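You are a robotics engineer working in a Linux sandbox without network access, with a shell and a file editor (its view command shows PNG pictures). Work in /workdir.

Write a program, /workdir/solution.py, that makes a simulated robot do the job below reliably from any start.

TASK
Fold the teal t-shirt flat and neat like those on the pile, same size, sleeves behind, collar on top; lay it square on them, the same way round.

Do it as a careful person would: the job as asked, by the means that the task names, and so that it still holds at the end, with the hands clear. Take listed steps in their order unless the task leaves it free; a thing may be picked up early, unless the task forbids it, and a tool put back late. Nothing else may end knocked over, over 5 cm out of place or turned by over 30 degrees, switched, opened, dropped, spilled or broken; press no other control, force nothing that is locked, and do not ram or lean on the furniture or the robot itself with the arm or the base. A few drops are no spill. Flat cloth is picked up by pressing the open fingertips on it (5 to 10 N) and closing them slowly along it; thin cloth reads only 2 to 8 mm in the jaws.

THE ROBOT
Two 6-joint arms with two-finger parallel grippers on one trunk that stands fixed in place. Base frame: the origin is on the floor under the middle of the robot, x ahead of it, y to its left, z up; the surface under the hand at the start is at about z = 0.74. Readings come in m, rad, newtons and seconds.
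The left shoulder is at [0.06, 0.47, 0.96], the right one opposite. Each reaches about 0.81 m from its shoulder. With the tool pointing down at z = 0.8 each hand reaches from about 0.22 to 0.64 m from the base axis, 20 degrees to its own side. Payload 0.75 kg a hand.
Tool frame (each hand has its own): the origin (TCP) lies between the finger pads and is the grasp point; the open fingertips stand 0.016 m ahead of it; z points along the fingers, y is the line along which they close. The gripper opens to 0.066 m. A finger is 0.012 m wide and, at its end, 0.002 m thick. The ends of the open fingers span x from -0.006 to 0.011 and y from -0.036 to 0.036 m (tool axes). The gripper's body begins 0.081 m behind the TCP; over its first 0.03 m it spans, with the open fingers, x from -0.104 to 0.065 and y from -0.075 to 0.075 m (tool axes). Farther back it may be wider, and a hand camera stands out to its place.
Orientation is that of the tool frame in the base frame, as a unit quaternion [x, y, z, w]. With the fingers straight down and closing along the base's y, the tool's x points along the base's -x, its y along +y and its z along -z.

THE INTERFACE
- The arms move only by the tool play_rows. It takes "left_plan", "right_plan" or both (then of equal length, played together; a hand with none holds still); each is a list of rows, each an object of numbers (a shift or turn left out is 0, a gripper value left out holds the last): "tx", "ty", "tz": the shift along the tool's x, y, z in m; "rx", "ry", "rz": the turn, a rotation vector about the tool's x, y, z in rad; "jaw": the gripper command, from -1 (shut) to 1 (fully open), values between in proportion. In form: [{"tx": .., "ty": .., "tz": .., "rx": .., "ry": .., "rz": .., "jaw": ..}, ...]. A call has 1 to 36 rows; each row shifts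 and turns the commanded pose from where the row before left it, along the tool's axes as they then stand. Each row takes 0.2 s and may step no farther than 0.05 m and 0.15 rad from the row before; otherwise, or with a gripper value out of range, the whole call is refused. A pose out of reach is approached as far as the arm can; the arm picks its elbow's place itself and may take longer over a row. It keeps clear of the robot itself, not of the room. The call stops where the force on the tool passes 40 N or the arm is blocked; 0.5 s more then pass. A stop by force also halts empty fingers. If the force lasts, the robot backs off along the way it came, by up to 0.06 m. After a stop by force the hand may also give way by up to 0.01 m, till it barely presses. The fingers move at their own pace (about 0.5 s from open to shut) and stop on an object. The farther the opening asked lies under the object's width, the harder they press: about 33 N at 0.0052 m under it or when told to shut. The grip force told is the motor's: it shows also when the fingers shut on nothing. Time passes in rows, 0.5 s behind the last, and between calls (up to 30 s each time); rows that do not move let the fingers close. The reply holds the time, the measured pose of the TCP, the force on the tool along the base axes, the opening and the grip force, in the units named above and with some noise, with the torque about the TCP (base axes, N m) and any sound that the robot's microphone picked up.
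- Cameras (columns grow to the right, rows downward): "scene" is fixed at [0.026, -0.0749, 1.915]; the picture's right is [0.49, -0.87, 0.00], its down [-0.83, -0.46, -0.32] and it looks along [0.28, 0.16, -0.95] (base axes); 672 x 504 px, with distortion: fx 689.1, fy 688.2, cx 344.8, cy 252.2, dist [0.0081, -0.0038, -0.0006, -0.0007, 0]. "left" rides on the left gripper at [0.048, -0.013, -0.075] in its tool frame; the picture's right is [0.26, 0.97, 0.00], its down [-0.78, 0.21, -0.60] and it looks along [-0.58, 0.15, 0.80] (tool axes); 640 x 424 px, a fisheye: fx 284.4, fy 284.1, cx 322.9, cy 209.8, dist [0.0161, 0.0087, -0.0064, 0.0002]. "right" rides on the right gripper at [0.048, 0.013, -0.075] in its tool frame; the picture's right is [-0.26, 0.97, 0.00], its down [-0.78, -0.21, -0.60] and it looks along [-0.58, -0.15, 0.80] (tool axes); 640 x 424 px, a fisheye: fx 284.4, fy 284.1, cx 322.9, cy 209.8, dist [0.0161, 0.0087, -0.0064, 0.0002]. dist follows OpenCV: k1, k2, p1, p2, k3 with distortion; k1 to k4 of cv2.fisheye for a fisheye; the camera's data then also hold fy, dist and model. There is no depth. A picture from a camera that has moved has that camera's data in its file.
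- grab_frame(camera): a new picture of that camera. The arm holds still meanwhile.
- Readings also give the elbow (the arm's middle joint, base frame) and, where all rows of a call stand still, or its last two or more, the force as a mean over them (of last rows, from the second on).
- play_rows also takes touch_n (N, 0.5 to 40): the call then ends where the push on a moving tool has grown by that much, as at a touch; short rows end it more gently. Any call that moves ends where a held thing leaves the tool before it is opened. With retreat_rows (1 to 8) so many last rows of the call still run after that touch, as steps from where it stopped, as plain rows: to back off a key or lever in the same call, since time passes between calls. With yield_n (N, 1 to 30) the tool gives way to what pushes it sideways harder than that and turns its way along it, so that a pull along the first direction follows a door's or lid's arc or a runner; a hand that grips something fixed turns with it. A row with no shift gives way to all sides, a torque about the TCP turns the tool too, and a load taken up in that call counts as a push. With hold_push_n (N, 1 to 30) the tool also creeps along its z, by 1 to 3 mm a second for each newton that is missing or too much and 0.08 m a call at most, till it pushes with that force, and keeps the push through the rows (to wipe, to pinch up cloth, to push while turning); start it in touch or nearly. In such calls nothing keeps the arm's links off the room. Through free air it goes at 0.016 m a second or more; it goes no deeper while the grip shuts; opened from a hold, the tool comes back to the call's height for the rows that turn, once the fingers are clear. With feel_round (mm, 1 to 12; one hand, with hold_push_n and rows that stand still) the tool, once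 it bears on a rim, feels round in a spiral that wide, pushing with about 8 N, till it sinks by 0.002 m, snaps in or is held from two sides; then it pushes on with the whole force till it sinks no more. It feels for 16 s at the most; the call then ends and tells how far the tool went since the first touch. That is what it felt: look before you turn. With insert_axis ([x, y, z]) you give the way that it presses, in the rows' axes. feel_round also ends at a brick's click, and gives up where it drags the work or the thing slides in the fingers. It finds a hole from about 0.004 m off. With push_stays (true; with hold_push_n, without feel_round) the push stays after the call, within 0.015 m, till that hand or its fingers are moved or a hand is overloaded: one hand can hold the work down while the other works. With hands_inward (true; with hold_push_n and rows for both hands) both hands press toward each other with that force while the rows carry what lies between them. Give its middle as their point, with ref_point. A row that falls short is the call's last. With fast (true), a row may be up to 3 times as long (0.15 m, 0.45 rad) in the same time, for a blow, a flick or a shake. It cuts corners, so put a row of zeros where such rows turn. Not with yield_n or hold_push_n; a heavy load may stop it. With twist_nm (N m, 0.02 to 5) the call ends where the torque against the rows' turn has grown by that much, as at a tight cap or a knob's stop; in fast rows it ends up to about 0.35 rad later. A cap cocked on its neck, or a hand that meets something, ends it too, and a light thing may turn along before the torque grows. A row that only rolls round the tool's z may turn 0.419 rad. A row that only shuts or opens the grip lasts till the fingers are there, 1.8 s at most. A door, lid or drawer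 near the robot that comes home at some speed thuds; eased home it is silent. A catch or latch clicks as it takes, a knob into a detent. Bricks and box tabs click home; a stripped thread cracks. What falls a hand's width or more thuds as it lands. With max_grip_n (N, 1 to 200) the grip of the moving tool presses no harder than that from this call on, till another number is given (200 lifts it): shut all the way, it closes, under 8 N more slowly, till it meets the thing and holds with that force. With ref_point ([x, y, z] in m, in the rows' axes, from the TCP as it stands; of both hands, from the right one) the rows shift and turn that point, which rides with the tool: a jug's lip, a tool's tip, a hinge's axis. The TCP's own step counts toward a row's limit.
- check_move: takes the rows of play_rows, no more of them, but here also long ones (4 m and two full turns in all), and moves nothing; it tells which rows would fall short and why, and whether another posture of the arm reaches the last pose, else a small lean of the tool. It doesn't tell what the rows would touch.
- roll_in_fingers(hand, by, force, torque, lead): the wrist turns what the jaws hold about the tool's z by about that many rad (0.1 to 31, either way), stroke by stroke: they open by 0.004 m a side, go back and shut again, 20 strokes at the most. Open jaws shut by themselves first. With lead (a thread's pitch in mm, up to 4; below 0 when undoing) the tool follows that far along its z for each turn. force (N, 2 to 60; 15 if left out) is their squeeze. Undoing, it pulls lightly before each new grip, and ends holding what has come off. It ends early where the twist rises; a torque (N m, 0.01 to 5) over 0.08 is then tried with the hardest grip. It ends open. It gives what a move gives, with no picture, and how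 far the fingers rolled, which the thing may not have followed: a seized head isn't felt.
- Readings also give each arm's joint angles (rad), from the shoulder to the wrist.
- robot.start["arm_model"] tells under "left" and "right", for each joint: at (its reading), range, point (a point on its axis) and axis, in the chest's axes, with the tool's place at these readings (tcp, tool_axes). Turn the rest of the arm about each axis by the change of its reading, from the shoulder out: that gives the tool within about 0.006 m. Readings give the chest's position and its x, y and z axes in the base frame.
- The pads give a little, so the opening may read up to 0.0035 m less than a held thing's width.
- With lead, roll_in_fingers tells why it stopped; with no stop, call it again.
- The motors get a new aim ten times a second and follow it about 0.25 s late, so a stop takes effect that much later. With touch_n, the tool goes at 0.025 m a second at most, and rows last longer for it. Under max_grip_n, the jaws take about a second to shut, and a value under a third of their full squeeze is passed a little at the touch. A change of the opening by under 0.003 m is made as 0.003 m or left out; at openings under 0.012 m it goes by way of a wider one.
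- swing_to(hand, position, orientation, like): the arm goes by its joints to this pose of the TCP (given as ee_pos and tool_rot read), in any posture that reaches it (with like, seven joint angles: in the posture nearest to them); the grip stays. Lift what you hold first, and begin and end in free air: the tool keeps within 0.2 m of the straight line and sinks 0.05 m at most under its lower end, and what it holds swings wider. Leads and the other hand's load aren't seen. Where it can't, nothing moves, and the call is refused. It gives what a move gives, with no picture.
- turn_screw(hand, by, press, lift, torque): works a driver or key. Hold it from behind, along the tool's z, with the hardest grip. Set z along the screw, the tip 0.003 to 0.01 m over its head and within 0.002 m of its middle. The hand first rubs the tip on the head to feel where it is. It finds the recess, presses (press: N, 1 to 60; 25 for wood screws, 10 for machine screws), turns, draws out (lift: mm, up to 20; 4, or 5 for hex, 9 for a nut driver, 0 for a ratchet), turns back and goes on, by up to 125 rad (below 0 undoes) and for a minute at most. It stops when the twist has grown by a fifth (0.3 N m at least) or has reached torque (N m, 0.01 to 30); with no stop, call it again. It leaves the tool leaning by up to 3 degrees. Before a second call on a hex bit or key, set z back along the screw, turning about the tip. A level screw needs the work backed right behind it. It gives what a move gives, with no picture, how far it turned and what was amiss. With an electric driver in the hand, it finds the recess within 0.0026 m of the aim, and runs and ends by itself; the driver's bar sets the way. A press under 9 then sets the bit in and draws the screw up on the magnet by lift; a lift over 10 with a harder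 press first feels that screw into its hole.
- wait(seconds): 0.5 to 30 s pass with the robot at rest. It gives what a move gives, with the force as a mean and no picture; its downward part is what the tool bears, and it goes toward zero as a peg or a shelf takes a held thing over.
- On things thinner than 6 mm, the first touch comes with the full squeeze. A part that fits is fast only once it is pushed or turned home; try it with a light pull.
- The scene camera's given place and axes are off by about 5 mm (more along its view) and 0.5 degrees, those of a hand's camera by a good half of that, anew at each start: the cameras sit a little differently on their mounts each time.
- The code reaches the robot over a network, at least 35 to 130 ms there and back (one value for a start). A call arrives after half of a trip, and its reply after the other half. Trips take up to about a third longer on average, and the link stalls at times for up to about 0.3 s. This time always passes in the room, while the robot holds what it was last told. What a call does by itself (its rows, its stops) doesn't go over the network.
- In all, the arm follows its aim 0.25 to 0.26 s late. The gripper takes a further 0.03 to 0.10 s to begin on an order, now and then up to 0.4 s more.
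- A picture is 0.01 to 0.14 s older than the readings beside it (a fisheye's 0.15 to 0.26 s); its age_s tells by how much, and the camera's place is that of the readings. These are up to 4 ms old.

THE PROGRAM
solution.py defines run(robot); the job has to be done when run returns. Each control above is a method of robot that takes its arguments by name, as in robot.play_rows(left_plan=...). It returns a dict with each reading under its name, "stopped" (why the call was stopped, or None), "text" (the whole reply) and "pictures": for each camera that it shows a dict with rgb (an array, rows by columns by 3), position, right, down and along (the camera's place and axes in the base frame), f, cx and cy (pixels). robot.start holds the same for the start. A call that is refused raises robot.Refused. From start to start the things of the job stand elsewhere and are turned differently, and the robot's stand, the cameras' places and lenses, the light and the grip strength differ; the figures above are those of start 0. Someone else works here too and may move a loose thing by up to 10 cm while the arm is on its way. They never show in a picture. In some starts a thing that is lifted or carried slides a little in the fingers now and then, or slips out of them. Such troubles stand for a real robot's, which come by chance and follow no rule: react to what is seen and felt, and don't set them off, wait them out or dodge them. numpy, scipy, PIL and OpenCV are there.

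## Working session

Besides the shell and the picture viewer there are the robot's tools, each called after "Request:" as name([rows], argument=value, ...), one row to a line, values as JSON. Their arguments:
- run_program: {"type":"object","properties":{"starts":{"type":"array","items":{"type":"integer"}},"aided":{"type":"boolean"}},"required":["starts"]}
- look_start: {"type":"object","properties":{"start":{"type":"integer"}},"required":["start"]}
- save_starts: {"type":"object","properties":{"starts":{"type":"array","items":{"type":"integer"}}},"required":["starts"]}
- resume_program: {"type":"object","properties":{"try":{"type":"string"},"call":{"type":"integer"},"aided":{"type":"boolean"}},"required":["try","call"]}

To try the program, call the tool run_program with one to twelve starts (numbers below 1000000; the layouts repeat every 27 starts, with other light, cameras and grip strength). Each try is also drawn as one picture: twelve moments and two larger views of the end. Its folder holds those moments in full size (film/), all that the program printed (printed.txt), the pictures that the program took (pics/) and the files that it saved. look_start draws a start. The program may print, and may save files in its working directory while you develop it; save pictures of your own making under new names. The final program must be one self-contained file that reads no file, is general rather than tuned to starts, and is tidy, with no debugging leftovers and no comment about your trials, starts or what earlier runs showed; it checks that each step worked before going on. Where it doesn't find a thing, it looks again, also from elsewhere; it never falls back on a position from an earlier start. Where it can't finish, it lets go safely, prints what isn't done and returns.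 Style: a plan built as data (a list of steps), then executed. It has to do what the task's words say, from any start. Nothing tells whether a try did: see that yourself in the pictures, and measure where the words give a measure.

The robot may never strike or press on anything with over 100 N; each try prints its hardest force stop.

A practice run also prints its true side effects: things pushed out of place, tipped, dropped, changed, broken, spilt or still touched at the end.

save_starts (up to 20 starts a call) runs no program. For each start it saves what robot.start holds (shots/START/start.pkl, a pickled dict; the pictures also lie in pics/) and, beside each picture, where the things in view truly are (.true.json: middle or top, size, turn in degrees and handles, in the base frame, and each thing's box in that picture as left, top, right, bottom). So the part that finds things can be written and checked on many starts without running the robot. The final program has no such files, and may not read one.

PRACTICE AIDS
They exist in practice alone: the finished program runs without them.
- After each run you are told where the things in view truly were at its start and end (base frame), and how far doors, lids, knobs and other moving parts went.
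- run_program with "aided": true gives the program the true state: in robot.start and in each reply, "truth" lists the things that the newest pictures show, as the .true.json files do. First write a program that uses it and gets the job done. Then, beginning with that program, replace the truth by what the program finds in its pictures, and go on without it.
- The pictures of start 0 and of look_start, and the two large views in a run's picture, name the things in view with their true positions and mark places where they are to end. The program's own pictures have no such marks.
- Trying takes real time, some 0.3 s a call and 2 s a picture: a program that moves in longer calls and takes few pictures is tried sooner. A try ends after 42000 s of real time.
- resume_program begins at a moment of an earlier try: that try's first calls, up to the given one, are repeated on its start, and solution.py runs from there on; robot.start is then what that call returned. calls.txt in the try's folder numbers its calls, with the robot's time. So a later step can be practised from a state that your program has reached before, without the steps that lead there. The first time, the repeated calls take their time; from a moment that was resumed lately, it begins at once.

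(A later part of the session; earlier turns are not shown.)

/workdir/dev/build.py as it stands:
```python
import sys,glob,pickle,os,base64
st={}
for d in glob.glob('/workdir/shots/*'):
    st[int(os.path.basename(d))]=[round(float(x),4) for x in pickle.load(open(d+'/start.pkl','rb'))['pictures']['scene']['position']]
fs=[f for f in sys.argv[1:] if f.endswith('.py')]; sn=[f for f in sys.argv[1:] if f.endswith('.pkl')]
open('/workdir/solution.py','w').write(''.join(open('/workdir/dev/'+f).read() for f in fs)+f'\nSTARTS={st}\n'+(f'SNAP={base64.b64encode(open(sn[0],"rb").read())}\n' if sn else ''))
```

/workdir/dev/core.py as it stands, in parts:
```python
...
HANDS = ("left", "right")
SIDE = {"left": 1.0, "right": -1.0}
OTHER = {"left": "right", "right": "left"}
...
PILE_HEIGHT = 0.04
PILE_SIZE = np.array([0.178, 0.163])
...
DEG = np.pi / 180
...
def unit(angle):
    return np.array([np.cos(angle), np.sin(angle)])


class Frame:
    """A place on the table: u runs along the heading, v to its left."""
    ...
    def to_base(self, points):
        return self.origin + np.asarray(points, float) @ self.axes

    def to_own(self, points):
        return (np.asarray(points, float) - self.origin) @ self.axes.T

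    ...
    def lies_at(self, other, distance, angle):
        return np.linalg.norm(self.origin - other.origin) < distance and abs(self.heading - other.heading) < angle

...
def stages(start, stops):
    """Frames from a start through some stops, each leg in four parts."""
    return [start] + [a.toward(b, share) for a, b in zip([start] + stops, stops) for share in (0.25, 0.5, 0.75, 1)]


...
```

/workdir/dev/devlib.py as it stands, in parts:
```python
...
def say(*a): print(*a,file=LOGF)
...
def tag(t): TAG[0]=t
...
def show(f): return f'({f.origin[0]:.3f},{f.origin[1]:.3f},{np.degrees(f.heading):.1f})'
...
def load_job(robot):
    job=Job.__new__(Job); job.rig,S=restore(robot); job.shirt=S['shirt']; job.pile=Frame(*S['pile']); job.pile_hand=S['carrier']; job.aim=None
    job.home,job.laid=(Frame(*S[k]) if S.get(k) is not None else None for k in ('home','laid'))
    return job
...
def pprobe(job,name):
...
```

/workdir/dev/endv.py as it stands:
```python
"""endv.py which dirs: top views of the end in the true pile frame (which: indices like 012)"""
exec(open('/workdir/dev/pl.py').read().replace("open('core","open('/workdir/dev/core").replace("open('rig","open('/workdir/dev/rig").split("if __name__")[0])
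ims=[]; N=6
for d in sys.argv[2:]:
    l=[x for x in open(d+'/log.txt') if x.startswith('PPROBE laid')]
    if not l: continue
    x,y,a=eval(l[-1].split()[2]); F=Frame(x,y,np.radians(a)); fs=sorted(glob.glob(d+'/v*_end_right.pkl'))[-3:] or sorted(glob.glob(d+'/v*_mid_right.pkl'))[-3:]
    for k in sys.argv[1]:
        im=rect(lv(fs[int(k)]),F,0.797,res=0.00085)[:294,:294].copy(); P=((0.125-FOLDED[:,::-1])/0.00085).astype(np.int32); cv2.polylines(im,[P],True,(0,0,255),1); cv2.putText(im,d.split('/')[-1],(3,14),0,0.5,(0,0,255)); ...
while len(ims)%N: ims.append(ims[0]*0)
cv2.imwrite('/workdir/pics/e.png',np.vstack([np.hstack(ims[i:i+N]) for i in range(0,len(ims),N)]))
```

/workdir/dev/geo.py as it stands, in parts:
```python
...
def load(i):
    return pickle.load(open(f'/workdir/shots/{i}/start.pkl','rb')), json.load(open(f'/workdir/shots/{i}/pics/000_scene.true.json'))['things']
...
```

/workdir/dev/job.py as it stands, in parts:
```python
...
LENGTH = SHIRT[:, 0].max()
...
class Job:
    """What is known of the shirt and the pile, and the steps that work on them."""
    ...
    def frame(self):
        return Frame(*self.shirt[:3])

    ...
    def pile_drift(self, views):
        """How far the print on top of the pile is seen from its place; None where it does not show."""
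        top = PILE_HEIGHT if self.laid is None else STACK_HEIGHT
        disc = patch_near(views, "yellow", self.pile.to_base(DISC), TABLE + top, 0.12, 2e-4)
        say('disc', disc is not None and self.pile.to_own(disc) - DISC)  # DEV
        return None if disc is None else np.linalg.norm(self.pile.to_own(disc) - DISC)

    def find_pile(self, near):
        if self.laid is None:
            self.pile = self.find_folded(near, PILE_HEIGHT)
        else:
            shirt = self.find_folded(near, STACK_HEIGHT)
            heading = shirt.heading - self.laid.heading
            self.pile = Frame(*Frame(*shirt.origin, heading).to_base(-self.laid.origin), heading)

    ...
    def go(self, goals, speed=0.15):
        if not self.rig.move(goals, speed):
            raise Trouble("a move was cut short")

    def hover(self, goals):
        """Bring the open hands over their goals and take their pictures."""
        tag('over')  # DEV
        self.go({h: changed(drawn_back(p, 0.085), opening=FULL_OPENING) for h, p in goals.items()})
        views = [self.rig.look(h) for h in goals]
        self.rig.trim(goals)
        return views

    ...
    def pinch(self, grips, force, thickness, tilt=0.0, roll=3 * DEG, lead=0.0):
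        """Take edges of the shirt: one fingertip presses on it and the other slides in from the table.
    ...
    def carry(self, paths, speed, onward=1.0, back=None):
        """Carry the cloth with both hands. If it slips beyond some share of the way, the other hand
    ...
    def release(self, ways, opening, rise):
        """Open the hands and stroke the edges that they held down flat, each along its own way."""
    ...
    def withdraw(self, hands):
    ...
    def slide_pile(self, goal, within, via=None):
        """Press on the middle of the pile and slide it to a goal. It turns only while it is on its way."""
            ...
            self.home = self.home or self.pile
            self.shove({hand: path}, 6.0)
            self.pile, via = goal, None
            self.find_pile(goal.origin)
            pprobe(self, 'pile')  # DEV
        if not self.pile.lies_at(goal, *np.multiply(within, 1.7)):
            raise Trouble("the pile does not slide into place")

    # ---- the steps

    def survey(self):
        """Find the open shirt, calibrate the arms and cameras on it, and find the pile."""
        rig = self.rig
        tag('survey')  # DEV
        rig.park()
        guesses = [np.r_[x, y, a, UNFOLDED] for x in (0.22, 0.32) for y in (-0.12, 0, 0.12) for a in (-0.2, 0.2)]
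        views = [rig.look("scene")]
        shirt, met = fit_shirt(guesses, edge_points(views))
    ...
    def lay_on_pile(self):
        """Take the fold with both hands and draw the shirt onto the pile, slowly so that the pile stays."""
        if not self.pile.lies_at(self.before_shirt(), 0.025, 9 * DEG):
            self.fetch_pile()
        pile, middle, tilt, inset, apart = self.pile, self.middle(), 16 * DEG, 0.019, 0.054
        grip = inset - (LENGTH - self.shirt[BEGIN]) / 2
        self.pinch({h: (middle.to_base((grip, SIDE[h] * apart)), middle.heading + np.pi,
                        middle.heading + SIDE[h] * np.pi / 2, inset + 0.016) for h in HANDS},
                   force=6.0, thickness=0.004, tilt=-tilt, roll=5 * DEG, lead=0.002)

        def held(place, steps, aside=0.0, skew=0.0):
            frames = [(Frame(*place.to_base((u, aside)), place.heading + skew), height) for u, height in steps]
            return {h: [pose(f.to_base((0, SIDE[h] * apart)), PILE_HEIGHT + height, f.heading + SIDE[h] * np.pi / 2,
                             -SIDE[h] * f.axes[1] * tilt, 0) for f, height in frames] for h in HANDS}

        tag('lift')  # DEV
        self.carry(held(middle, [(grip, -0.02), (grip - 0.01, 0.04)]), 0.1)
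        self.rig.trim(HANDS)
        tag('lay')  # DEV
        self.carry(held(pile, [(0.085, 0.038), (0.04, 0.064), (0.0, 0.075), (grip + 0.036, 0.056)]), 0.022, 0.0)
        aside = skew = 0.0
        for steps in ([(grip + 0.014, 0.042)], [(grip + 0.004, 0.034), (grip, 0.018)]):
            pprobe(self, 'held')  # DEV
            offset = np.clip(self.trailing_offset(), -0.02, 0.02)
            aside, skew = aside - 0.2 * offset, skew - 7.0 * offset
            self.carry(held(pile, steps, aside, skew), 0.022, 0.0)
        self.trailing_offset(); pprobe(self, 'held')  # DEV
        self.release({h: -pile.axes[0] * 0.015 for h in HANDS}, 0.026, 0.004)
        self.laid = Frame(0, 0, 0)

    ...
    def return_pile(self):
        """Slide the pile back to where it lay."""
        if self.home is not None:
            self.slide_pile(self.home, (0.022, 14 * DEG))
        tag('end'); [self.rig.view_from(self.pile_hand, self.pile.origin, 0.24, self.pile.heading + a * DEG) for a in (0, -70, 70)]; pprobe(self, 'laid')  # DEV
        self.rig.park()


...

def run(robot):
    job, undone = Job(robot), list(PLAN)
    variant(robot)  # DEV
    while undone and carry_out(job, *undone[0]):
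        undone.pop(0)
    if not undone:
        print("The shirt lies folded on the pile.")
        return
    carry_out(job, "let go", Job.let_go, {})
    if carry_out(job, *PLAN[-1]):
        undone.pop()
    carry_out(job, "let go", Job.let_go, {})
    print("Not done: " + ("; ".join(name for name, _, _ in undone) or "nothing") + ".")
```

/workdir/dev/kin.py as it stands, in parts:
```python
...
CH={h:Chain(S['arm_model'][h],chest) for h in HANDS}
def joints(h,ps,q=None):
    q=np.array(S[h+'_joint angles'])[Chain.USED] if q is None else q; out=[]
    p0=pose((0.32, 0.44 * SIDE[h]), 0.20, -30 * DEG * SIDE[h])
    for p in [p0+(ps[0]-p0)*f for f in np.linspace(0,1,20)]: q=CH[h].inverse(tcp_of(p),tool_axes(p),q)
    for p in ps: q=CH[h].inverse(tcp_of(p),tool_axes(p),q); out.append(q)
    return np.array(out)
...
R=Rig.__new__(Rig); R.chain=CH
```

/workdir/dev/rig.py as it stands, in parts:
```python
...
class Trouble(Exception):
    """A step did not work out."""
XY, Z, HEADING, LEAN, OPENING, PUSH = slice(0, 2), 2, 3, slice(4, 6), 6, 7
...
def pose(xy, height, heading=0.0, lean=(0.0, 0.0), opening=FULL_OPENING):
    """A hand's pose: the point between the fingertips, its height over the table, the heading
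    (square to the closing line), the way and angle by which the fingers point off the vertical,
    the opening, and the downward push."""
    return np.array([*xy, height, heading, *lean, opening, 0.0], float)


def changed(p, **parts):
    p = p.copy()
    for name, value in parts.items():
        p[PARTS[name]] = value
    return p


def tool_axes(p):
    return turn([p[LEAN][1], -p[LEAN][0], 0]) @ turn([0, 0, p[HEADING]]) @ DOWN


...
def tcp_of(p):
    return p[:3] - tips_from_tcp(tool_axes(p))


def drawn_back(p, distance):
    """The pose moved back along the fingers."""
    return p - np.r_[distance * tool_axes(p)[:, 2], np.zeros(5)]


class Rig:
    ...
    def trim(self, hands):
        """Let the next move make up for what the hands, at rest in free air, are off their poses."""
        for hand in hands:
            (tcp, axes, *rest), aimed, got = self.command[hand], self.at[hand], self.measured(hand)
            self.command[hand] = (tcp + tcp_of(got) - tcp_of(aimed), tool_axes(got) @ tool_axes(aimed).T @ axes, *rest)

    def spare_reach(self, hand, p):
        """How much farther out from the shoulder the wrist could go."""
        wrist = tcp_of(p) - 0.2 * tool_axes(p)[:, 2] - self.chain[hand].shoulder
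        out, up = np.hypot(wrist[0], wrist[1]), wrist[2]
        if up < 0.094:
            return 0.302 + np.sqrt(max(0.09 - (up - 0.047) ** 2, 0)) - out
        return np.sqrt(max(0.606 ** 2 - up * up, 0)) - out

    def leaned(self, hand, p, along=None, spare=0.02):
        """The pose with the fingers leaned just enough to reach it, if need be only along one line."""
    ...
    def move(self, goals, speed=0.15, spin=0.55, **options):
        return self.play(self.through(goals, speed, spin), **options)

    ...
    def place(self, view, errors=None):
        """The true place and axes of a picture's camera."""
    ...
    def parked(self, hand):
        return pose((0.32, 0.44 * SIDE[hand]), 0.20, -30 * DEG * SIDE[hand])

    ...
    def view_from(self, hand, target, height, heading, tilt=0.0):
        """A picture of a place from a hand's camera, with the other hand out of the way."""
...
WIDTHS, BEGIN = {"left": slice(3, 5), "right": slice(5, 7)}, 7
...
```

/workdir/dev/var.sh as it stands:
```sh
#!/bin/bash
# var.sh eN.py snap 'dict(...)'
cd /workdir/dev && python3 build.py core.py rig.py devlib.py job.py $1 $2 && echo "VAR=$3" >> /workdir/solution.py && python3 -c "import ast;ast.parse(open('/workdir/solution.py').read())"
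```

View /workdir/pics/m.png

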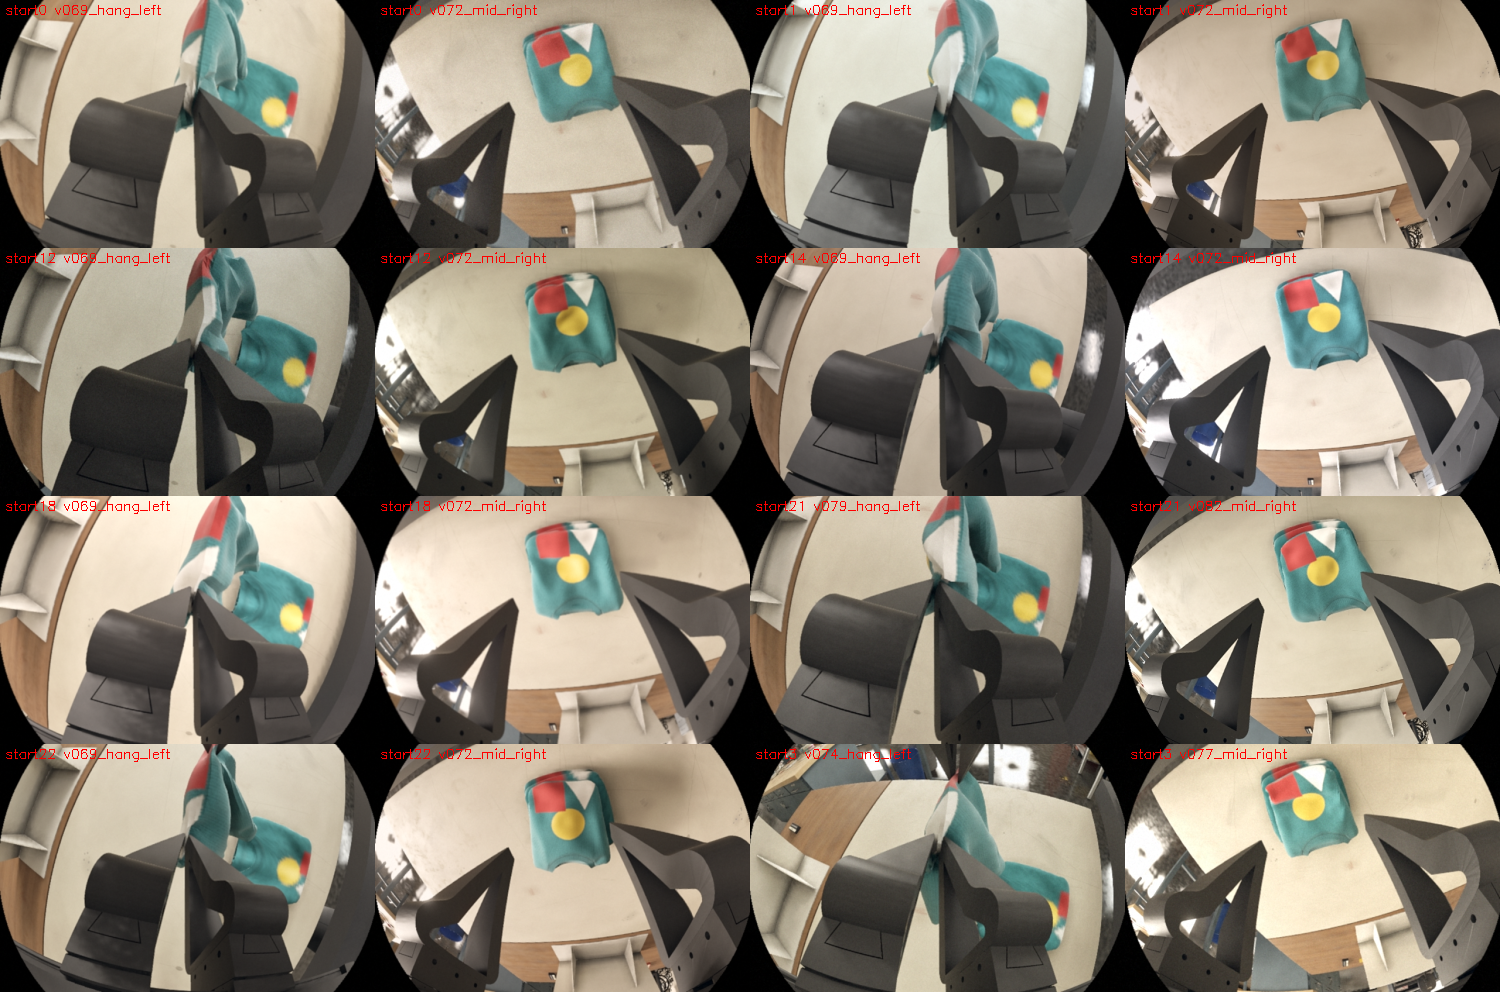

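```bash
cd /workdir/runs && grep -E '^SNAP' 049_start8/log.txt; grep -E ' 3[5-7][0-9]\.[0-9] s' 049_start8/calls.txt | tr '\n' ';'
cat > ../dev/e32.py <<'EOF'


V={}
def lay(self, path, speed=0.03, inset=0.019, apart=0.054, lift=0.04, end=((0.004, 0.034), (0, 0.018))):
    pile, middle, tilt = self.pile, self.middle(), 16 * DEG
    grip = inset - (LENGTH - self.shirt[BEGIN]) / 2
    self.pinch({h: (middle.to_base((grip, SIDE[h] * apart)), middle.heading + np.pi,
                    middle.heading + SIDE[h] * np.pi / 2, inset + 0.016) for h in HANDS},
               force=6.0, thickness=0.004, tilt=-tilt, roll=5 * DEG, lead=0.002)
    def held(place, steps, aside=0.0, skew=0.0):
        frames = [(Frame(*place.to_base((u, aside)), place.heading + skew), height) for u, height in steps]
        return {h: [pose(f.to_base((0, SIDE[h] * apart)), PILE_HEIGHT + height, f.heading + SIDE[h] * np.pi / 2,
                         -SIDE[h] * f.axes[1] * tilt, 0) for f, height in frames] for h in HANDS}
    tag('lift')
    self.carry(held(middle, [(grip, -0.02), (grip - 0.01, lift)]), 0.1)
    self.rig.trim(HANDS); tag('lay'); say('grip',grip,pile.to_own(middle.to_base((grip,0))))
    for step in list(path)+[(grip+a,b) for a,b in end]:
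        self.carry(held(pile, [step]), speed, 0.0); pprobe(self, '%d,%d'%(step[0]*1000,step[1]*1000))
    self.release({h: -pile.axes[0] * 0.015 for h in HANDS}, 0.026, 0.004)

def run(robot):
    job=load_job(robot); lay(job,**VAR); pile=job.pile
    tag('end'); [job.rig.view_from(job.pile_hand, pile.origin, 0.24, pile.heading + a * DEG) for a in (0, -70, 70)]; pprobe(job, 'laid')
EOF
cd ../dev && python3 - <<'EOF'
s=open('job.py').read()
i=s.index('def run(robot):')
print(s[i:i+80])
EOF
./var.sh e32.py ../runs/049_start8/snap_fetch_pile.pkl "dict(path=[(0.085,0.038),(0.062,0.051),(0.04,0.064),(0.02,0.07),(0,0.075),(-0.016,0.066),(-0.031,0.056),(-0.053,0.042)])"
```

```text
SNAP survey 89.6
SNAP make_room 111.6
SNAP fold_sideTrue 181.8
SNAP fold_sideFalse 222.4
SNAP fold_in_half 287.2
SNAP turn_round 327.0
SNAP fetch_pile 364.5
SNAP lay_on_pile 406.1
SNAP check_stack 420.2
SNAP return_pile 461.9
239 351.1 s play_rows;240 352.9 s play_rows;241 354.4 s play_rows;242 355.6 s play_rows;243 356.7 s wait;244 356.8 s grab_frame;245 359.8 s play_rows;246 360.9 s wait;247 360.9 s grab_frame;248 361.1 s grab_frame;249 364.5 s play_rows;250 369.2 s play_rows;251 370.2 s wait;252 370.3 s grab_frame;253 371.4 s wait;254 371.4 s grab_frame;255 373.1 s play_rows;256 374.3 s play_rows;257 376.2 s play_rows;258 377.0 s play_rows;259 379.0 s play_rows;def run(robot):
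    job, undone = Job(robot), list(PLAN)
    variant(robot)  # D
```

Request:
resume_program(try="049_start8", call=249, aided=true)

```text
start 8: the program ran to its end; ended at 417 s after 44 calls; force stops 0; side effects: club pile was pushed out of place; picture: runs/050_start8/film.png
truly, at the start (base frame, m): teal t-shirt middle [0.388, 0.059, 0.742], its own corners (two of the hem, then the upper outer ends) [[0.201, -0.069, 0.742], [0.211, 0.2, 0.745], [0.483, 0.265, 0.743], [0.468, -0.153, 0.743]], the middle of its top edge [0.548, 0.053, 0.742], 100% lying open; folded teal t-shirt middle [0.386, -0.332, 0.77], turned -106.0 degrees; folded teal t-shirt middle [0.381, -0.347, 0.75], turned -109.0 degrees
truly, at the end (base frame, m): teal t-shirt middle [0.367, 0.037, 0.793], its own corners (two of the hem, then the upper outer ends) [[0.437, 0.083, 0.789], [0.435, -0.002, 0.792], [0.391, -0.032, 0.792], [0.4, 0.015, 0.802]], the middle of its top edge [0.453, 0.037, 0.783], 28% lying open; folded teal t-shirt middle [0.349, 0.04, 0.77], turned -97.0 degrees; folded teal t-shirt middle [0.368, 0.02, 0.75], turned -98.0 degrees
```

```bash
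cd /workdir/runs && grep -E '^(grip|PPROBE|TROUB)' 050_start8/log.txt | cut -c1-170
```

```text
grip -0.07198010685021716 [0.156 0.   ]
PPROBE 85,38 (0.372,0.033,-5.0) low(-2,-13,-3) (182,40,-31) (178,-36,-30) (142,-70,-24) (149,-28,-17) (209,3,-38) (129,0,-5) top 56
PPROBE 62,51 (0.372,0.033,-5.0) low(-2,-13,-3) (155,42,-31) (152,-35,-29) (118,-68,-22) (126,-27,-12) (183,5,-38) (107,0,3) top 67
PPROBE 40,64 (0.356,0.037,-7.0) low(13,-15,-1) (140,47,-31) (143,-33,-27) (109,-68,-18) (119,-23,-7) (168,7,-38) (98,1,12) top 80
PPROBE 20,70 (0.349,0.040,-7.0) low(21,-17,-1) (129,49,-29) (136,-37,-25) (104,-68,-8) (114,-23,1) (152,4,-38) (87,-1,19) top 87
PPROBE 0,75 (0.349,0.040,-7.0) low(21,-17,-1) (116,48,-22) (122,-38,-16) (89,-68,3) (100,-22,13) (129,2,-33) (70,-1,27) top 93
PPROBE -16,66 (0.349,0.040,-7.0) low(21,-17,-1) (112,49,-18) (120,-37,-13) (84,-68,4) (95,-22,17) (126,3,-28) (61,-1,25) top 83
PPROBE -31,56 (0.349,0.040,-7.0) low(21,-17,-1) (108,48,-10) (115,-36,-7) (78,-67,7) (86,-22,20) (122,3,-20) (51,-1,23) top 72
PPROBE -53,42 (0.349,0.040,-7.0) low(21,-17,-1) (95,51,4) (102,-32,6) (64,-67,12) (66,-19,22) (112,6,-6) (33,0,19) top 58
PPROBE -67,34 (0.349,0.040,-7.0) low(21,-17,-1) (82,52,9) (90,-31,12) (51,-66,12) (53,-18,22) (102,8,2) (20,0,17) top 51
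PPROBE -71,18 (0.349,0.040,-7.0) low(21,-17,-1) (82,52,9) (89,-32,13) (50,-66,11) (52,-19,22) (102,8,4) (18,0,14) top 39
PPROBE laid (0.349,0.040,-7.0) low(21,-17,-1) (82,53,9) (90,-31,12) (50,-66,12) (53,-18,22) (103,9,3) (18,0,13) top 37
```

```bash
cd /workdir/dev && ./var.sh e32.py ../runs/049_start8/snap_fetch_pile.pkl "dict(speed=0.06,path=[(0.135,0.10),(0.125,0.17),(0.085,0.168),(0.06,0.15),(0.03,0.128),(0,0.10),(-0.031,0.068),(-0.053,0.045)])"
```

```text
(no output)
```

Request:
resume_program(try="049_start8", call=249, aided=true)

```text
start 8: the program ran to its end; ended at 416 s after 44 calls; force stops 0; side effects: club pile was pushed out of place; picture: runs/051_start8/film.png
truly, at the start (base frame, m): teal t-shirt middle [0.388, 0.059, 0.742], its own corners (two of the hem, then the upper outer ends) [[0.201, -0.069, 0.742], [0.211, 0.2, 0.745], [0.483, 0.265, 0.743], [0.468, -0.153, 0.743]], the middle of its top edge [0.548, 0.053, 0.742], 100% lying open; folded teal t-shirt middle [0.386, -0.332, 0.77], turned -106.0 degrees; folded teal t-shirt middle [0.381, -0.347, 0.75], turned -109.0 degrees
truly, at the end (base frame, m): teal t-shirt middle [0.364, 0.036, 0.795], its own corners (two of the hem, then the upper outer ends) [[0.432, 0.085, 0.788], [0.421, -0.02, 0.788], [0.384, -0.034, 0.806], [0.417, 0.034, 0.787]], the middle of its top edge [0.452, 0.034, 0.782], 31% lying open; folded teal t-shirt middle [0.372, 0.033, 0.77], turned -95.0 degrees; folded teal t-shirt middle [0.368, 0.02, 0.75], turned -98.0 degrees
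```

```bash
cd /workdir/dev && ./var.sh e32.py ../runs/049_start8/snap_fetch_pile.pkl "dict(speed=0.05,path=[(0.125,0.08),(0.105,0.125),(0.08,0.142),(0.05,0.14),(0.025,0.128),(0,0.10),(-0.031,0.068),(-0.053,0.045)])"
```

```text
(no output)
```

Request:
resume_program(try="049_start8", call=249, aided=true)

```text
start 8: the program ran to its end; ended at 415 s after 44 calls; force stops 0; side effects: club pile was pushed out of place; picture: runs/052_start8/film.png
truly, at the start (base frame, m): teal t-shirt middle [0.388, 0.059, 0.742], its own corners (two of the hem, then the upper outer ends) [[0.201, -0.069, 0.742], [0.211, 0.2, 0.745], [0.483, 0.265, 0.743], [0.468, -0.153, 0.743]], the middle of its top edge [0.548, 0.053, 0.742], 100% lying open; folded teal t-shirt middle [0.386, -0.332, 0.77], turned -106.0 degrees; folded teal t-shirt middle [0.381, -0.347, 0.75], turned -109.0 degrees
truly, at the end (base frame, m): teal t-shirt middle [0.369, 0.037, 0.793], its own corners (two of the hem, then the upper outer ends) [[0.438, 0.092, 0.791], [0.439, -0.004, 0.795], [0.397, -0.034, 0.791], [0.425, 0.038, 0.786]], the middle of its top edge [0.455, 0.029, 0.784], 30% lying open; folded teal t-shirt middle [0.372, 0.033, 0.77], turned -95.0 degrees; folded teal t-shirt middle [0.368, 0.02, 0.75], turned -98.0 degrees
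```

```bash
cd /workdir/dev && ./var.sh e32.py ../runs/049_start8/snap_fetch_pile.pkl "dict(speed=0.03,lift=0.022,path=[(0.085,0.022),(0.06,0.022),(0.04,0.022),(0.02,0.022),(0,0.022),(-0.031,0.022),(-0.053,0.022)],end=[(0.004,0.022),(0,0.018)])"
```

```text
(no output)
```

Request:
resume_program(try="049_start8", call=249, aided=true)

```text
start 8: the program ran to its end; ended at 416 s after 42 calls; force stops 0; side effects: club pile was pushed out of place; picture: runs/053_start8/film.png
truly, at the start (base frame, m): teal t-shirt middle [0.388, 0.059, 0.742], its own corners (two of the hem, then the upper outer ends) [[0.201, -0.069, 0.742], [0.211, 0.2, 0.745], [0.483, 0.265, 0.743], [0.468, -0.153, 0.743]], the middle of its top edge [0.548, 0.053, 0.742], 100% lying open; folded teal t-shirt middle [0.386, -0.332, 0.77], turned -106.0 degrees; folded teal t-shirt middle [0.381, -0.347, 0.75], turned -109.0 degrees
truly, at the end (base frame, m): teal t-shirt middle [0.366, 0.035, 0.779], its own corners (two of the hem, then the upper outer ends) [[0.425, 0.08, 0.753], [0.422, -0.007, 0.754], [0.383, -0.034, 0.764], [0.397, 0.01, 0.776]], the middle of its top edge [0.443, 0.033, 0.742], 27% lying open; folded teal t-shirt middle [0.271, 0.054, 0.77], turned -104.0 degrees; folded teal t-shirt middle [0.305, 0.028, 0.75], turned -101.0 degrees
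```

```bash
cd /workdir/runs && for d in 05[1-3]_start8; do echo $d; grep -E '^(grip|PPROBE|TROUB)' $d/log.txt | cut -c1-170; done; python3 ../dev/endv.py 012 05[0-3]_start8
```

```text
051_start8
grip -0.07198010685021716 [0.156 0.   ]
PPROBE 135,100 (0.372,0.033,-5.0) low(-2,-13,-3) (165,42,-30) (164,-39,-27) (135,-69,1) (164,-18,-7) (200,-4,-38) (149,-1,32) top 116
PPROBE 125,170 (0.372,0.033,-5.0) low(-2,-13,-3) (126,46,23) (127,-44,22) (129,-73,67) (122,-3,41) (149,-7,18) (132,-2,99) top 187
PPROBE 85,168 (0.372,0.033,-5.0) low(-2,-13,-3) (74,48,19) (75,-44,18) (80,-74,62) (69,0,38) (98,-6,13) (85,-2,95) top 182
PPROBE 60,150 (0.372,0.033,-5.0) low(-2,-13,-3) (57,50,4) (68,-44,7) (65,-73,46) (51,0,22) (87,-4,-2) (65,-1,78) top 166
PPROBE 30,128 (0.372,0.033,-5.0) low(-2,-13,-3) (58,52,2) (67,-47,7) (50,-69,32) (44,1,5) (93,-2,-10) (43,-1,60) top 144
PPROBE 0,100 (0.372,0.033,-5.0) low(-2,-13,-3) (58,55,4) (65,-51,4) (33,-70,24) (44,2,6) (96,-2,-17) (26,0,40) top 116
PPROBE -31,68 (0.372,0.033,-5.0) low(-2,-13,-3) (58,55,4) (64,-51,6) (30,-69,21) (44,3,6) (96,-2,-15) (14,0,27) top 84
PPROBE -53,45 (0.372,0.033,-5.0) low(-2,-13,-3) (57,55,10) (60,-50,8) (25,-68,23) (44,3,6) (94,2,-6) (3,1,21) top 62
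PPROBE -67,34 (0.372,0.033,-5.0) low(-2,-13,-3) (56,56,8) (55,-50,9) (18,-66,27) (44,2,7) (86,3,2) (-4,1,18) top 51
PPROBE -71,18 (0.372,0.033,-5.0) low(-2,-13,-3) (55,56,9) (52,-50,9) (15,-66,25) (43,2,9) (80,4,2) (-7,1,15) top 38
PPROBE laid (0.372,0.033,-5.0) low(-2,-13,-3) (55,57,8) (53,-48,8) (17,-65,26) (44,4,7) (79,7,2) (-8,2,15) top 39
052_start8
grip -0.07198010685021716 [0.156 0.   ]
PPROBE 125,80 (0.372,0.033,-5.0) low(-2,-13,-3) (185,38,-30) (178,-40,-27) (143,-70,-13) (165,-27,-5) (213,0,-38) (150,-2,19) top 97
PPROBE 105,125 (0.372,0.033,-5.0) low(-2,-13,-3) (103,52,-22) (111,-38,-24) (111,-70,21) (101,0,-4) (131,-7,-27) (112,-1,53) top 141
PPROBE 80,142 (0.372,0.033,-5.0) low(-2,-13,-3) (101,52,0) (100,-38,-3) (94,-71,40) (90,0,15) (114,-7,-7) (92,0,72) top 159
PPROBE 50,140 (0.372,0.033,-5.0) low(-2,-13,-3) (96,53,7) (96,-36,6) (75,-69,40) (80,2,17) (96,-4,-6) (70,0,72) top 158
PPROBE 25,128 (0.372,0.033,-5.0) low(-2,-13,-3) (94,54,9) (94,-35,9) (62,-68,33) (76,2,13) (98,-4,-6) (55,0,64) top 145
PPROBE 0,100 (0.372,0.033,-5.0) low(-2,-13,-3) (89,56,11) (90,-38,13) (50,-68,15) (72,4,6) (102,-6,-7) (38,0,44) top 117
PPROBE -31,68 (0.372,0.033,-5.0) low(-2,-13,-3) (83,56,11) (89,-38,14) (49,-68,11) (70,4,6) (102,-5,-2) (24,0,29) top 85
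PPROBE -53,45 (0.372,0.033,-5.0) low(-2,-13,-3) (72,60,11) (79,-34,15) (39,-66,11) (61,6,6) (93,0,1) (9,1,22) top 65
PPROBE -67,34 (0.372,0.033,-5.0) low(-2,-13,-3) (60,63,11) (70,-33,15) (31,-65,11) (52,8,6) (84,1,3) (-1,2,18) top 53
PPROBE -71,18 (0.372,0.033,-5.0) low(-2,-13,-3) (60,64,11) (70,-33,16) (30,-65,10) (51,9,7) (82,2,5) (-3,2,14) top 40
PPROBE laid (0.372,0.033,-5.0) low(-2,-13,-3) (60,64,11) (69,-31,15) (30,-64,11) (52,9,6) (83,3,4) (-3,3,13) top 38
053_start8
grip -0.07198010685021716 [0.156 0.   ]
PPROBE 85,22 (0.372,0.033,-5.0) low(-2,-13,-3) (194,42,-30) (192,-35,-29) (155,-68,-25) (159,-27,-18) (222,6,-38) (137,0,-13) top 38
PPROBE 60,22 (0.359,0.035,-6.0) low(8,-14,-1) (183,47,-30) (184,-30,-29) (149,-65,-26) (153,-23,-17) (211,11,-38) (128,2,-12) top 38
PPROBE 40,22 (0.340,0.039,-8.0) low(27,-15,0) (182,51,-30) (186,-27,-28) (153,-63,-26) (154,-20,-16) (212,14,-38) (129,4,-11) top 38
PPROBE 20,22 (0.322,0.043,-9.0) low(30,-15,1) (180,54,-30) (188,-23,-28) (155,-61,-26) (154,-19,-16) (209,18,-38) (128,5,-10) top 40
PPROBE 0,22 (0.302,0.047,-11.0) low(32,-16,2) (178,59,-30) (188,-20,-28) (157,-59,-26) (156,-16,-16) (208,22,-38) (127,7,-9) top 40
PPROBE -31,22 (0.278,0.052,-14.0) low(37,-15,3) (171,63,-30) (186,-15,-27) (156,-55,-25) (153,-13,-15) (203,26,-38) (124,9,-7) top 39
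PPROBE -53,22 (0.271,0.054,-14.0) low(39,-17,3) (158,61,-29) (174,-21,-25) (143,-59,-21) (145,-15,-11) (188,20,-38) (112,5,-3) top 39
PPROBE -67,22 (0.271,0.054,-14.0) low(39,-17,3) (144,61,-27) (162,-23,-24) (131,-59,-16) (133,-15,-4) (171,19,-38) (97,4,0) top 38
PPROBE -71,18 (0.271,0.054,-14.0) low(39,-17,3) (142,62,-27) (160,-23,-24) (129,-59,-16) (130,-15,-2) (168,18,-37) (96,3,0) top 36
PPROBE laid (0.271,0.054,-14.0) low(39,-17,3) (143,62,-27) (161,-22,-26) (129,-58,-16) (132,-12,-4) (171,21,-38) (96,4,-1) top 34
```

View /workdir/pics/e.png

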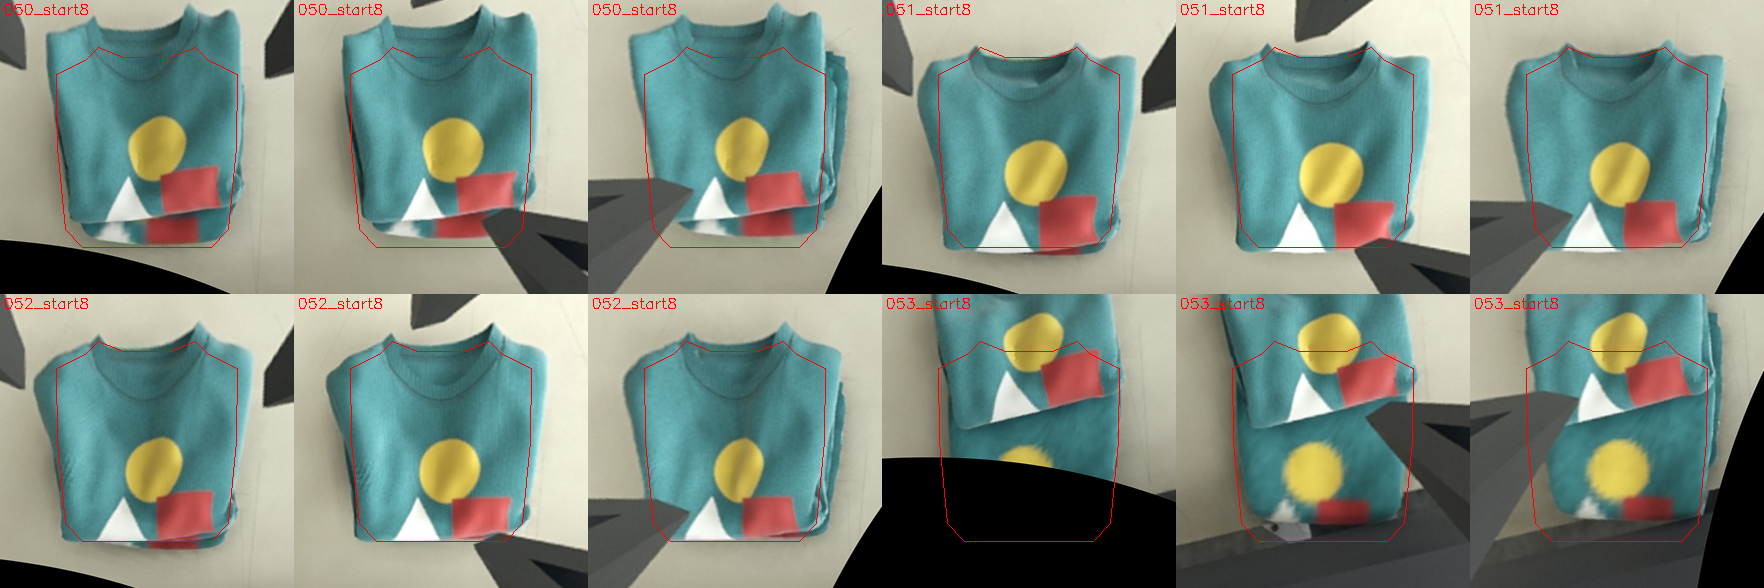

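```bash
cd /workdir/dev && cat kin.py | head -40; python3 - <<'EOF'
import json,glob,pickle,numpy as np
for i in range(27):
    T=json.load(open(glob.glob(f'/workdir/shots/{i}/pics/*scene*.true.json')[0]))
    T=T if isinstance(T,list) else T.get('things',T)
    ps=[t for t in T if t['name'].startswith('folded')]
    t=max(ps,key=lambda t:t['centre'][2]) if ps else None
    print(i,t and (t['centre'][:2],t['yaw']+90),end='; ')
S=pickle.load(open('/workdir/shots/0/start.pkl','rb')); print(np.degrees(S['arm_model']['right']['range']).round())
EOF
```

```text
import pickle,numpy as np
exec(open('/workdir/dev/core.py').read()+open('/workdir/dev/rig.py').read())
np.set_printoptions(precision=3,suppress=True,linewidth=200)
S=pickle.load(open('/workdir/shots/0/start.pkl','rb')); chest=np.array(S['chest position'])
CH={h:Chain(S['arm_model'][h],chest) for h in HANDS}
def joints(h,ps,q=None):
    q=np.array(S[h+'_joint angles'])[Chain.USED] if q is None else q; out=[]
    p0=pose((0.32, 0.44 * SIDE[h]), 0.20, -30 * DEG * SIDE[h])
    for p in [p0+(ps[0]-p0)*f for f in np.linspace(0,1,20)]: q=CH[h].inverse(tcp_of(p),tool_axes(p),q)
    for p in ps: q=CH[h].inverse(tcp_of(p),tool_axes(p),q); out.append(q)
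    return np.array(out)
def body(p,pts):
    return tcp_of(p)+np.array(pts)@tool_axes(p).T
R=Rig.__new__(Rig); R.chain=CH
0 ([0.454, -0.296], 13.0); 1 ([0.444, -0.388], -32.0); 2 ([0.537, -0.288], -21.0); 3 ([0.387, -0.222], -2.0); 4 ([0.383, -0.227], -8.0); 5 ([0.369, -0.343], 22.0); 6 ([0.392, -0.375], 31.0); 7 ([0.403, -0.478], 33.0); 8 ([0.386, -0.332], -16.0); 9 None; 10 ([0.412, -0.413], -11.0); 11 ([0.376, -0.403], 2.0); 12 ([0.509, -0.287], -31.0); 13 ([0.508, -0.481], 5.0); 14 ([0.507, -0.236], 23.0); 15 ([0.449, -0.253], -8.0); 16 ([0.426, -0.334], 26.0); 17 ([0.451, -0.363], -11.0); 18 ([0.328, -0.321], 7.0); 19 ([0.351, -0.272], 4.0); 20 ([0.366, -0.314], 2.0); 21 ([0.457, -0.418], -27.0); 22 ([0.404, -0.407], 40.0); 23 ([0.351, -0.44], 17.0); 24 ([0.421, -0.265], 9.0); 25 ([0.432, -0.287], 20.0); 26 ([0.34, -0.521], -10.0); [[-175.  175.]
 [-104.   70.]
 [   0.    0.]
 [   2.  178.]
 [-175.  175.]
 [-105.  126.]
 [-175.  175.]]
```

```bash
cd /workdir/dev && python3 - <<'EOF'
s=open('job.py').read()
def rep(a,b,n=1):
    global s
    assert s.count(a)==n,(a,s.count(a))
    s=s.replace(a,b)
rep('''    # ---- the steps
''','''    def push_path(self, hand, goal):
        """Poses that push the pile toward a goal with both fingertips, low on the side that faces away
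        from it, and where that leaves the pile. It keeps to the fingers while it goes within some angle of straight ahead."""
        start, distance = self.pile, np.linalg.norm(goal.origin - self.pile.origin)
        way = np.arctan2(*start.to_own(goal.origin)[::-1])
        ahead = np.round(way / (np.pi / 2)) * np.pi / 2
        turned = np.clip(goal.heading - start.heading, -min(3 * distance, 0.7), min(3 * distance, 0.7))
        aslant = np.clip(way - ahead, max(0, turned) - 30 * DEG, min(0, turned) + 30 * DEG)
        end = Frame(*start.to_base(unit(ahead + aslant) * distance * np.cos(way - ahead - aslant)), start.heading + turned)
        depth = abs(unit(ahead) @ PILE_SIZE) / 2

        def behind(frame, gap):
            heading = frame.heading + ahead
            xy = Frame(*frame.origin, heading).to_base((-depth - gap, -depth * np.tan(aslant - turned / 2)))
            return self.rig.leaned(hand, pose(xy, 0.009, heading, unit(heading) * 24 * DEG), heading, 0.012)

        return [behind(start, 0.04)] + [behind(now, 0.004) for now in stages(start, [end])] + [behind(end, 0.03)], end

    def push_pile(self, hand, goal):
        path, end = self.push_path(hand, goal)
        self.rig.move({OTHER[hand]: self.rig.parked(OTHER[hand])})
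        if (self.pile_drift(self.hover({hand: path[0]})) or 0) > 0.05:
            raise Trouble("the pile is not where it was")
        tag('push')  # DEV
        self.go({hand: path[0]}, 0.08)
        self.go({hand: path[1]}, 0.03)
        self.go({hand: path[2:]}, 0.06)
        self.withdraw([hand])
        self.rig.move({hand: changed(self.rig.at[hand], height=0.16)})
        self.pile = end
        say('pushed to', show(end))  # DEV
        self.find_pile(end.origin)
        pprobe(self, 'pile')  # DEV

    # ---- the steps
''')
rep('''        """Slide the pile back to where it lay."""
        if self.home is not None:
            self.slide_pile(self.home, (0.022, 14 * DEG))
''','''        """Push the pile back to where it lay: with the far hand until the near one can get behind it."""
        hand, home = self.pile_hand, self.home or self.pile
        if SIDE[hand] * self.pile.origin[1] < 0.15 and self.home is not None:
            heading = -SIDE[hand] * np.clip(-SIDE[hand] * home.heading, -15 * DEG, 30 * DEG)
            self.push_pile(OTHER[hand], Frame(0.37, SIDE[hand] * 0.21, heading))
        for _ in range(2):
            if not self.pile.lies_at(home, 0.05, np.pi):
                self.push_pile(hand, home)
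        self.slide_pile(home, (0.025, 15 * DEG))
''')
rep('''        self.carry(held(middle, [(grip, -0.02), (grip - 0.01, 0.04)]), 0.1)
        self.rig.trim(HANDS)
        tag('lay')  # DEV
        self.carry(held(pile, [(0.085, 0.038), (0.04, 0.064), (0.0, 0.075), (grip + 0.036, 0.056)]), 0.022, 0.0)
''','''        self.carry(held(middle, [(grip, -0.02), (grip - 0.01, 0.04)]), 0.1)
        self.rig.trim(HANDS)
        tag('lay')  # DEV
        top = inset - 2 * grip - 0.02
        self.carry(held(pile, [(0.125, 0.08), (0.105, top - 0.017), (0.08, top), (0.05, top), (0.025, top - 0.014),
                               (0.0, 0.1), (grip + 0.036, 0.062)]), 0.05, 0.0)
''')
rep('''"""Take the fold with both hands and draw the shirt onto the pile, slowly so that the pile stays."""''',
'''"""Take the fold with both hands, lift it until the collar end just brushes the pile, and lay the shirt down."""''')
open('job.py','w').write(s)
EOF
cat > /tmp/t.py <<'EOF'
exec(open('/workdir/dev/kin.py').read())
exec(open('/workdir/dev/job.py').read())
H={0:(0.454,-0.296,13),1:(0.444,-0.388,-32),2:(0.537,-0.288,-21),3:(0.387,-0.222,-2),5:(0.369,-0.343,22),6:(0.392,-0.375,31),7:(0.403,-0.478,33),8:(0.386,-0.332,-16),9:(0.568,-0.242,29),10:(0.412,-0.413,-11),12:(0.509,-0.287,-31),13:(0.508,-0.481,5),14:(0.507,-0.236,23),15:(0.449,-0.253,-8),16:(0.426,-0.334,26),17:(0.451,-0.363,-11),18:(0.328,-0.321,7),19:(0.351,-0.272,4),21:(0.457,-0.418,-27),22:(0.404,-0.407,40),23:(0.351,-0.44,17),24:(0.421,-0.265,9),26:(0.34,-0.521,-10)}
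J=Job.__new__(Job); J.rig=R
def sh(f): return f'({f.origin[0]:.3f},{f.origin[1]:.3f},{np.degrees(f.heading):.0f})'
def do(h,g):
    path,end=J.push_path(h,g); ps=[drawn_back(path[0],0.085)]+path
    ln=[np.degrees(p[LEAN]@unit(p[HEADING])) for p in ps]; sp=min(R.spare_reach(h,p) for p in ps)
    q=np.degrees(joints(h,ps)); w=min(np.hypot(*(tcp_of(p)-0.2*tool_axes(p)[:,2]-CH[h].shoulder)[:2]) for p in ps)
    print(f'   {h[0]} hd={np.degrees(path[1][HEADING]):.0f} at{path[0][:2]} lean {min(ln):.0f}..{max(ln):.0f} spare {sp*1000:.0f} wmin {w:.2f} q2 {q[:,1].min():.0f} q5 {q[:,4].min():.0f}..{q[:,4].max():.0f} q6 {q[:,5].min():.0f}..{q[:,5].max():.0f} ->',sh(end)); J.pile=end
for k,(x,y,a) in H.items():
    home=Frame(x,y,a*DEG); J.pile=Frame(0.38,0.015,-3*DEG); print(k,sh(home))
    do('left',Frame(0.37,-0.21,np.clip(home.heading,-15*DEG,30*DEG)))
    for _ in range(2):
        if not J.pile.lies_at(home,0.05,np.pi): do('right',home)
    print('      res',round(np.linalg.norm(J.pile.origin-home.origin)*1000),round(np.degrees(J.pile.heading-home.heading)))
EOF
python3 /tmp/t.py
```

```text
0 (0.454,-0.296,13)
   l hd=-93 at[0.397 0.136] lean 24..24 spare 15 wmin 0.40 q2 22 q5 34..50 q6 -87..-20 -> (0.370,-0.210,13)
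   r hd=-77 at[ 0.297 -0.102] lean 24..24 spare 71 wmin 0.45 q2 39 q5 62..89 q6 137..148 -> (0.452,-0.298,13)
      res 3 0
1 (0.444,-0.388,-32)
   l hd=-93 at[0.377 0.137] lean 24..48 spare 11 wmin 0.39 q2 20 q5 32..55 q6 -88..-60 -> (0.370,-0.210,-15)
numpy/linalg/_linalg.py:2431: RuntimeWarning: invalid value encountered in det
  r = _umath_linalg.det(a, signature=signature)
Traceback (most recent call last):
  File "/tmp/t.py", line 15, in <module>
    if not J.pile.lies_at(home,0.05,np.pi): do('right',home)
                                            ~~^^^^^^^^^^^^^^
  File "/tmp/t.py", line 9, in do
    q=np.degrees(joints(h,ps)); w=min(np.hypot(*(tcp_of(p)-0.2*tool_axes(p)[:,2]-CH[h].shoulder)[:2]) for p in ps)
                 ~~~~~~^^^^^^
  File "<string>", line 10, in joints
  File "<string>", line 128, in inverse
  File "<string>", line 40, in turn_of
  File "scipy/spatial/transform/_rotation.pyx", line 1159, in scipy.spatial.transform._rotation.Rotation.from_matrix
numpy.linalg.LinAlgError: SVD did not converge
```

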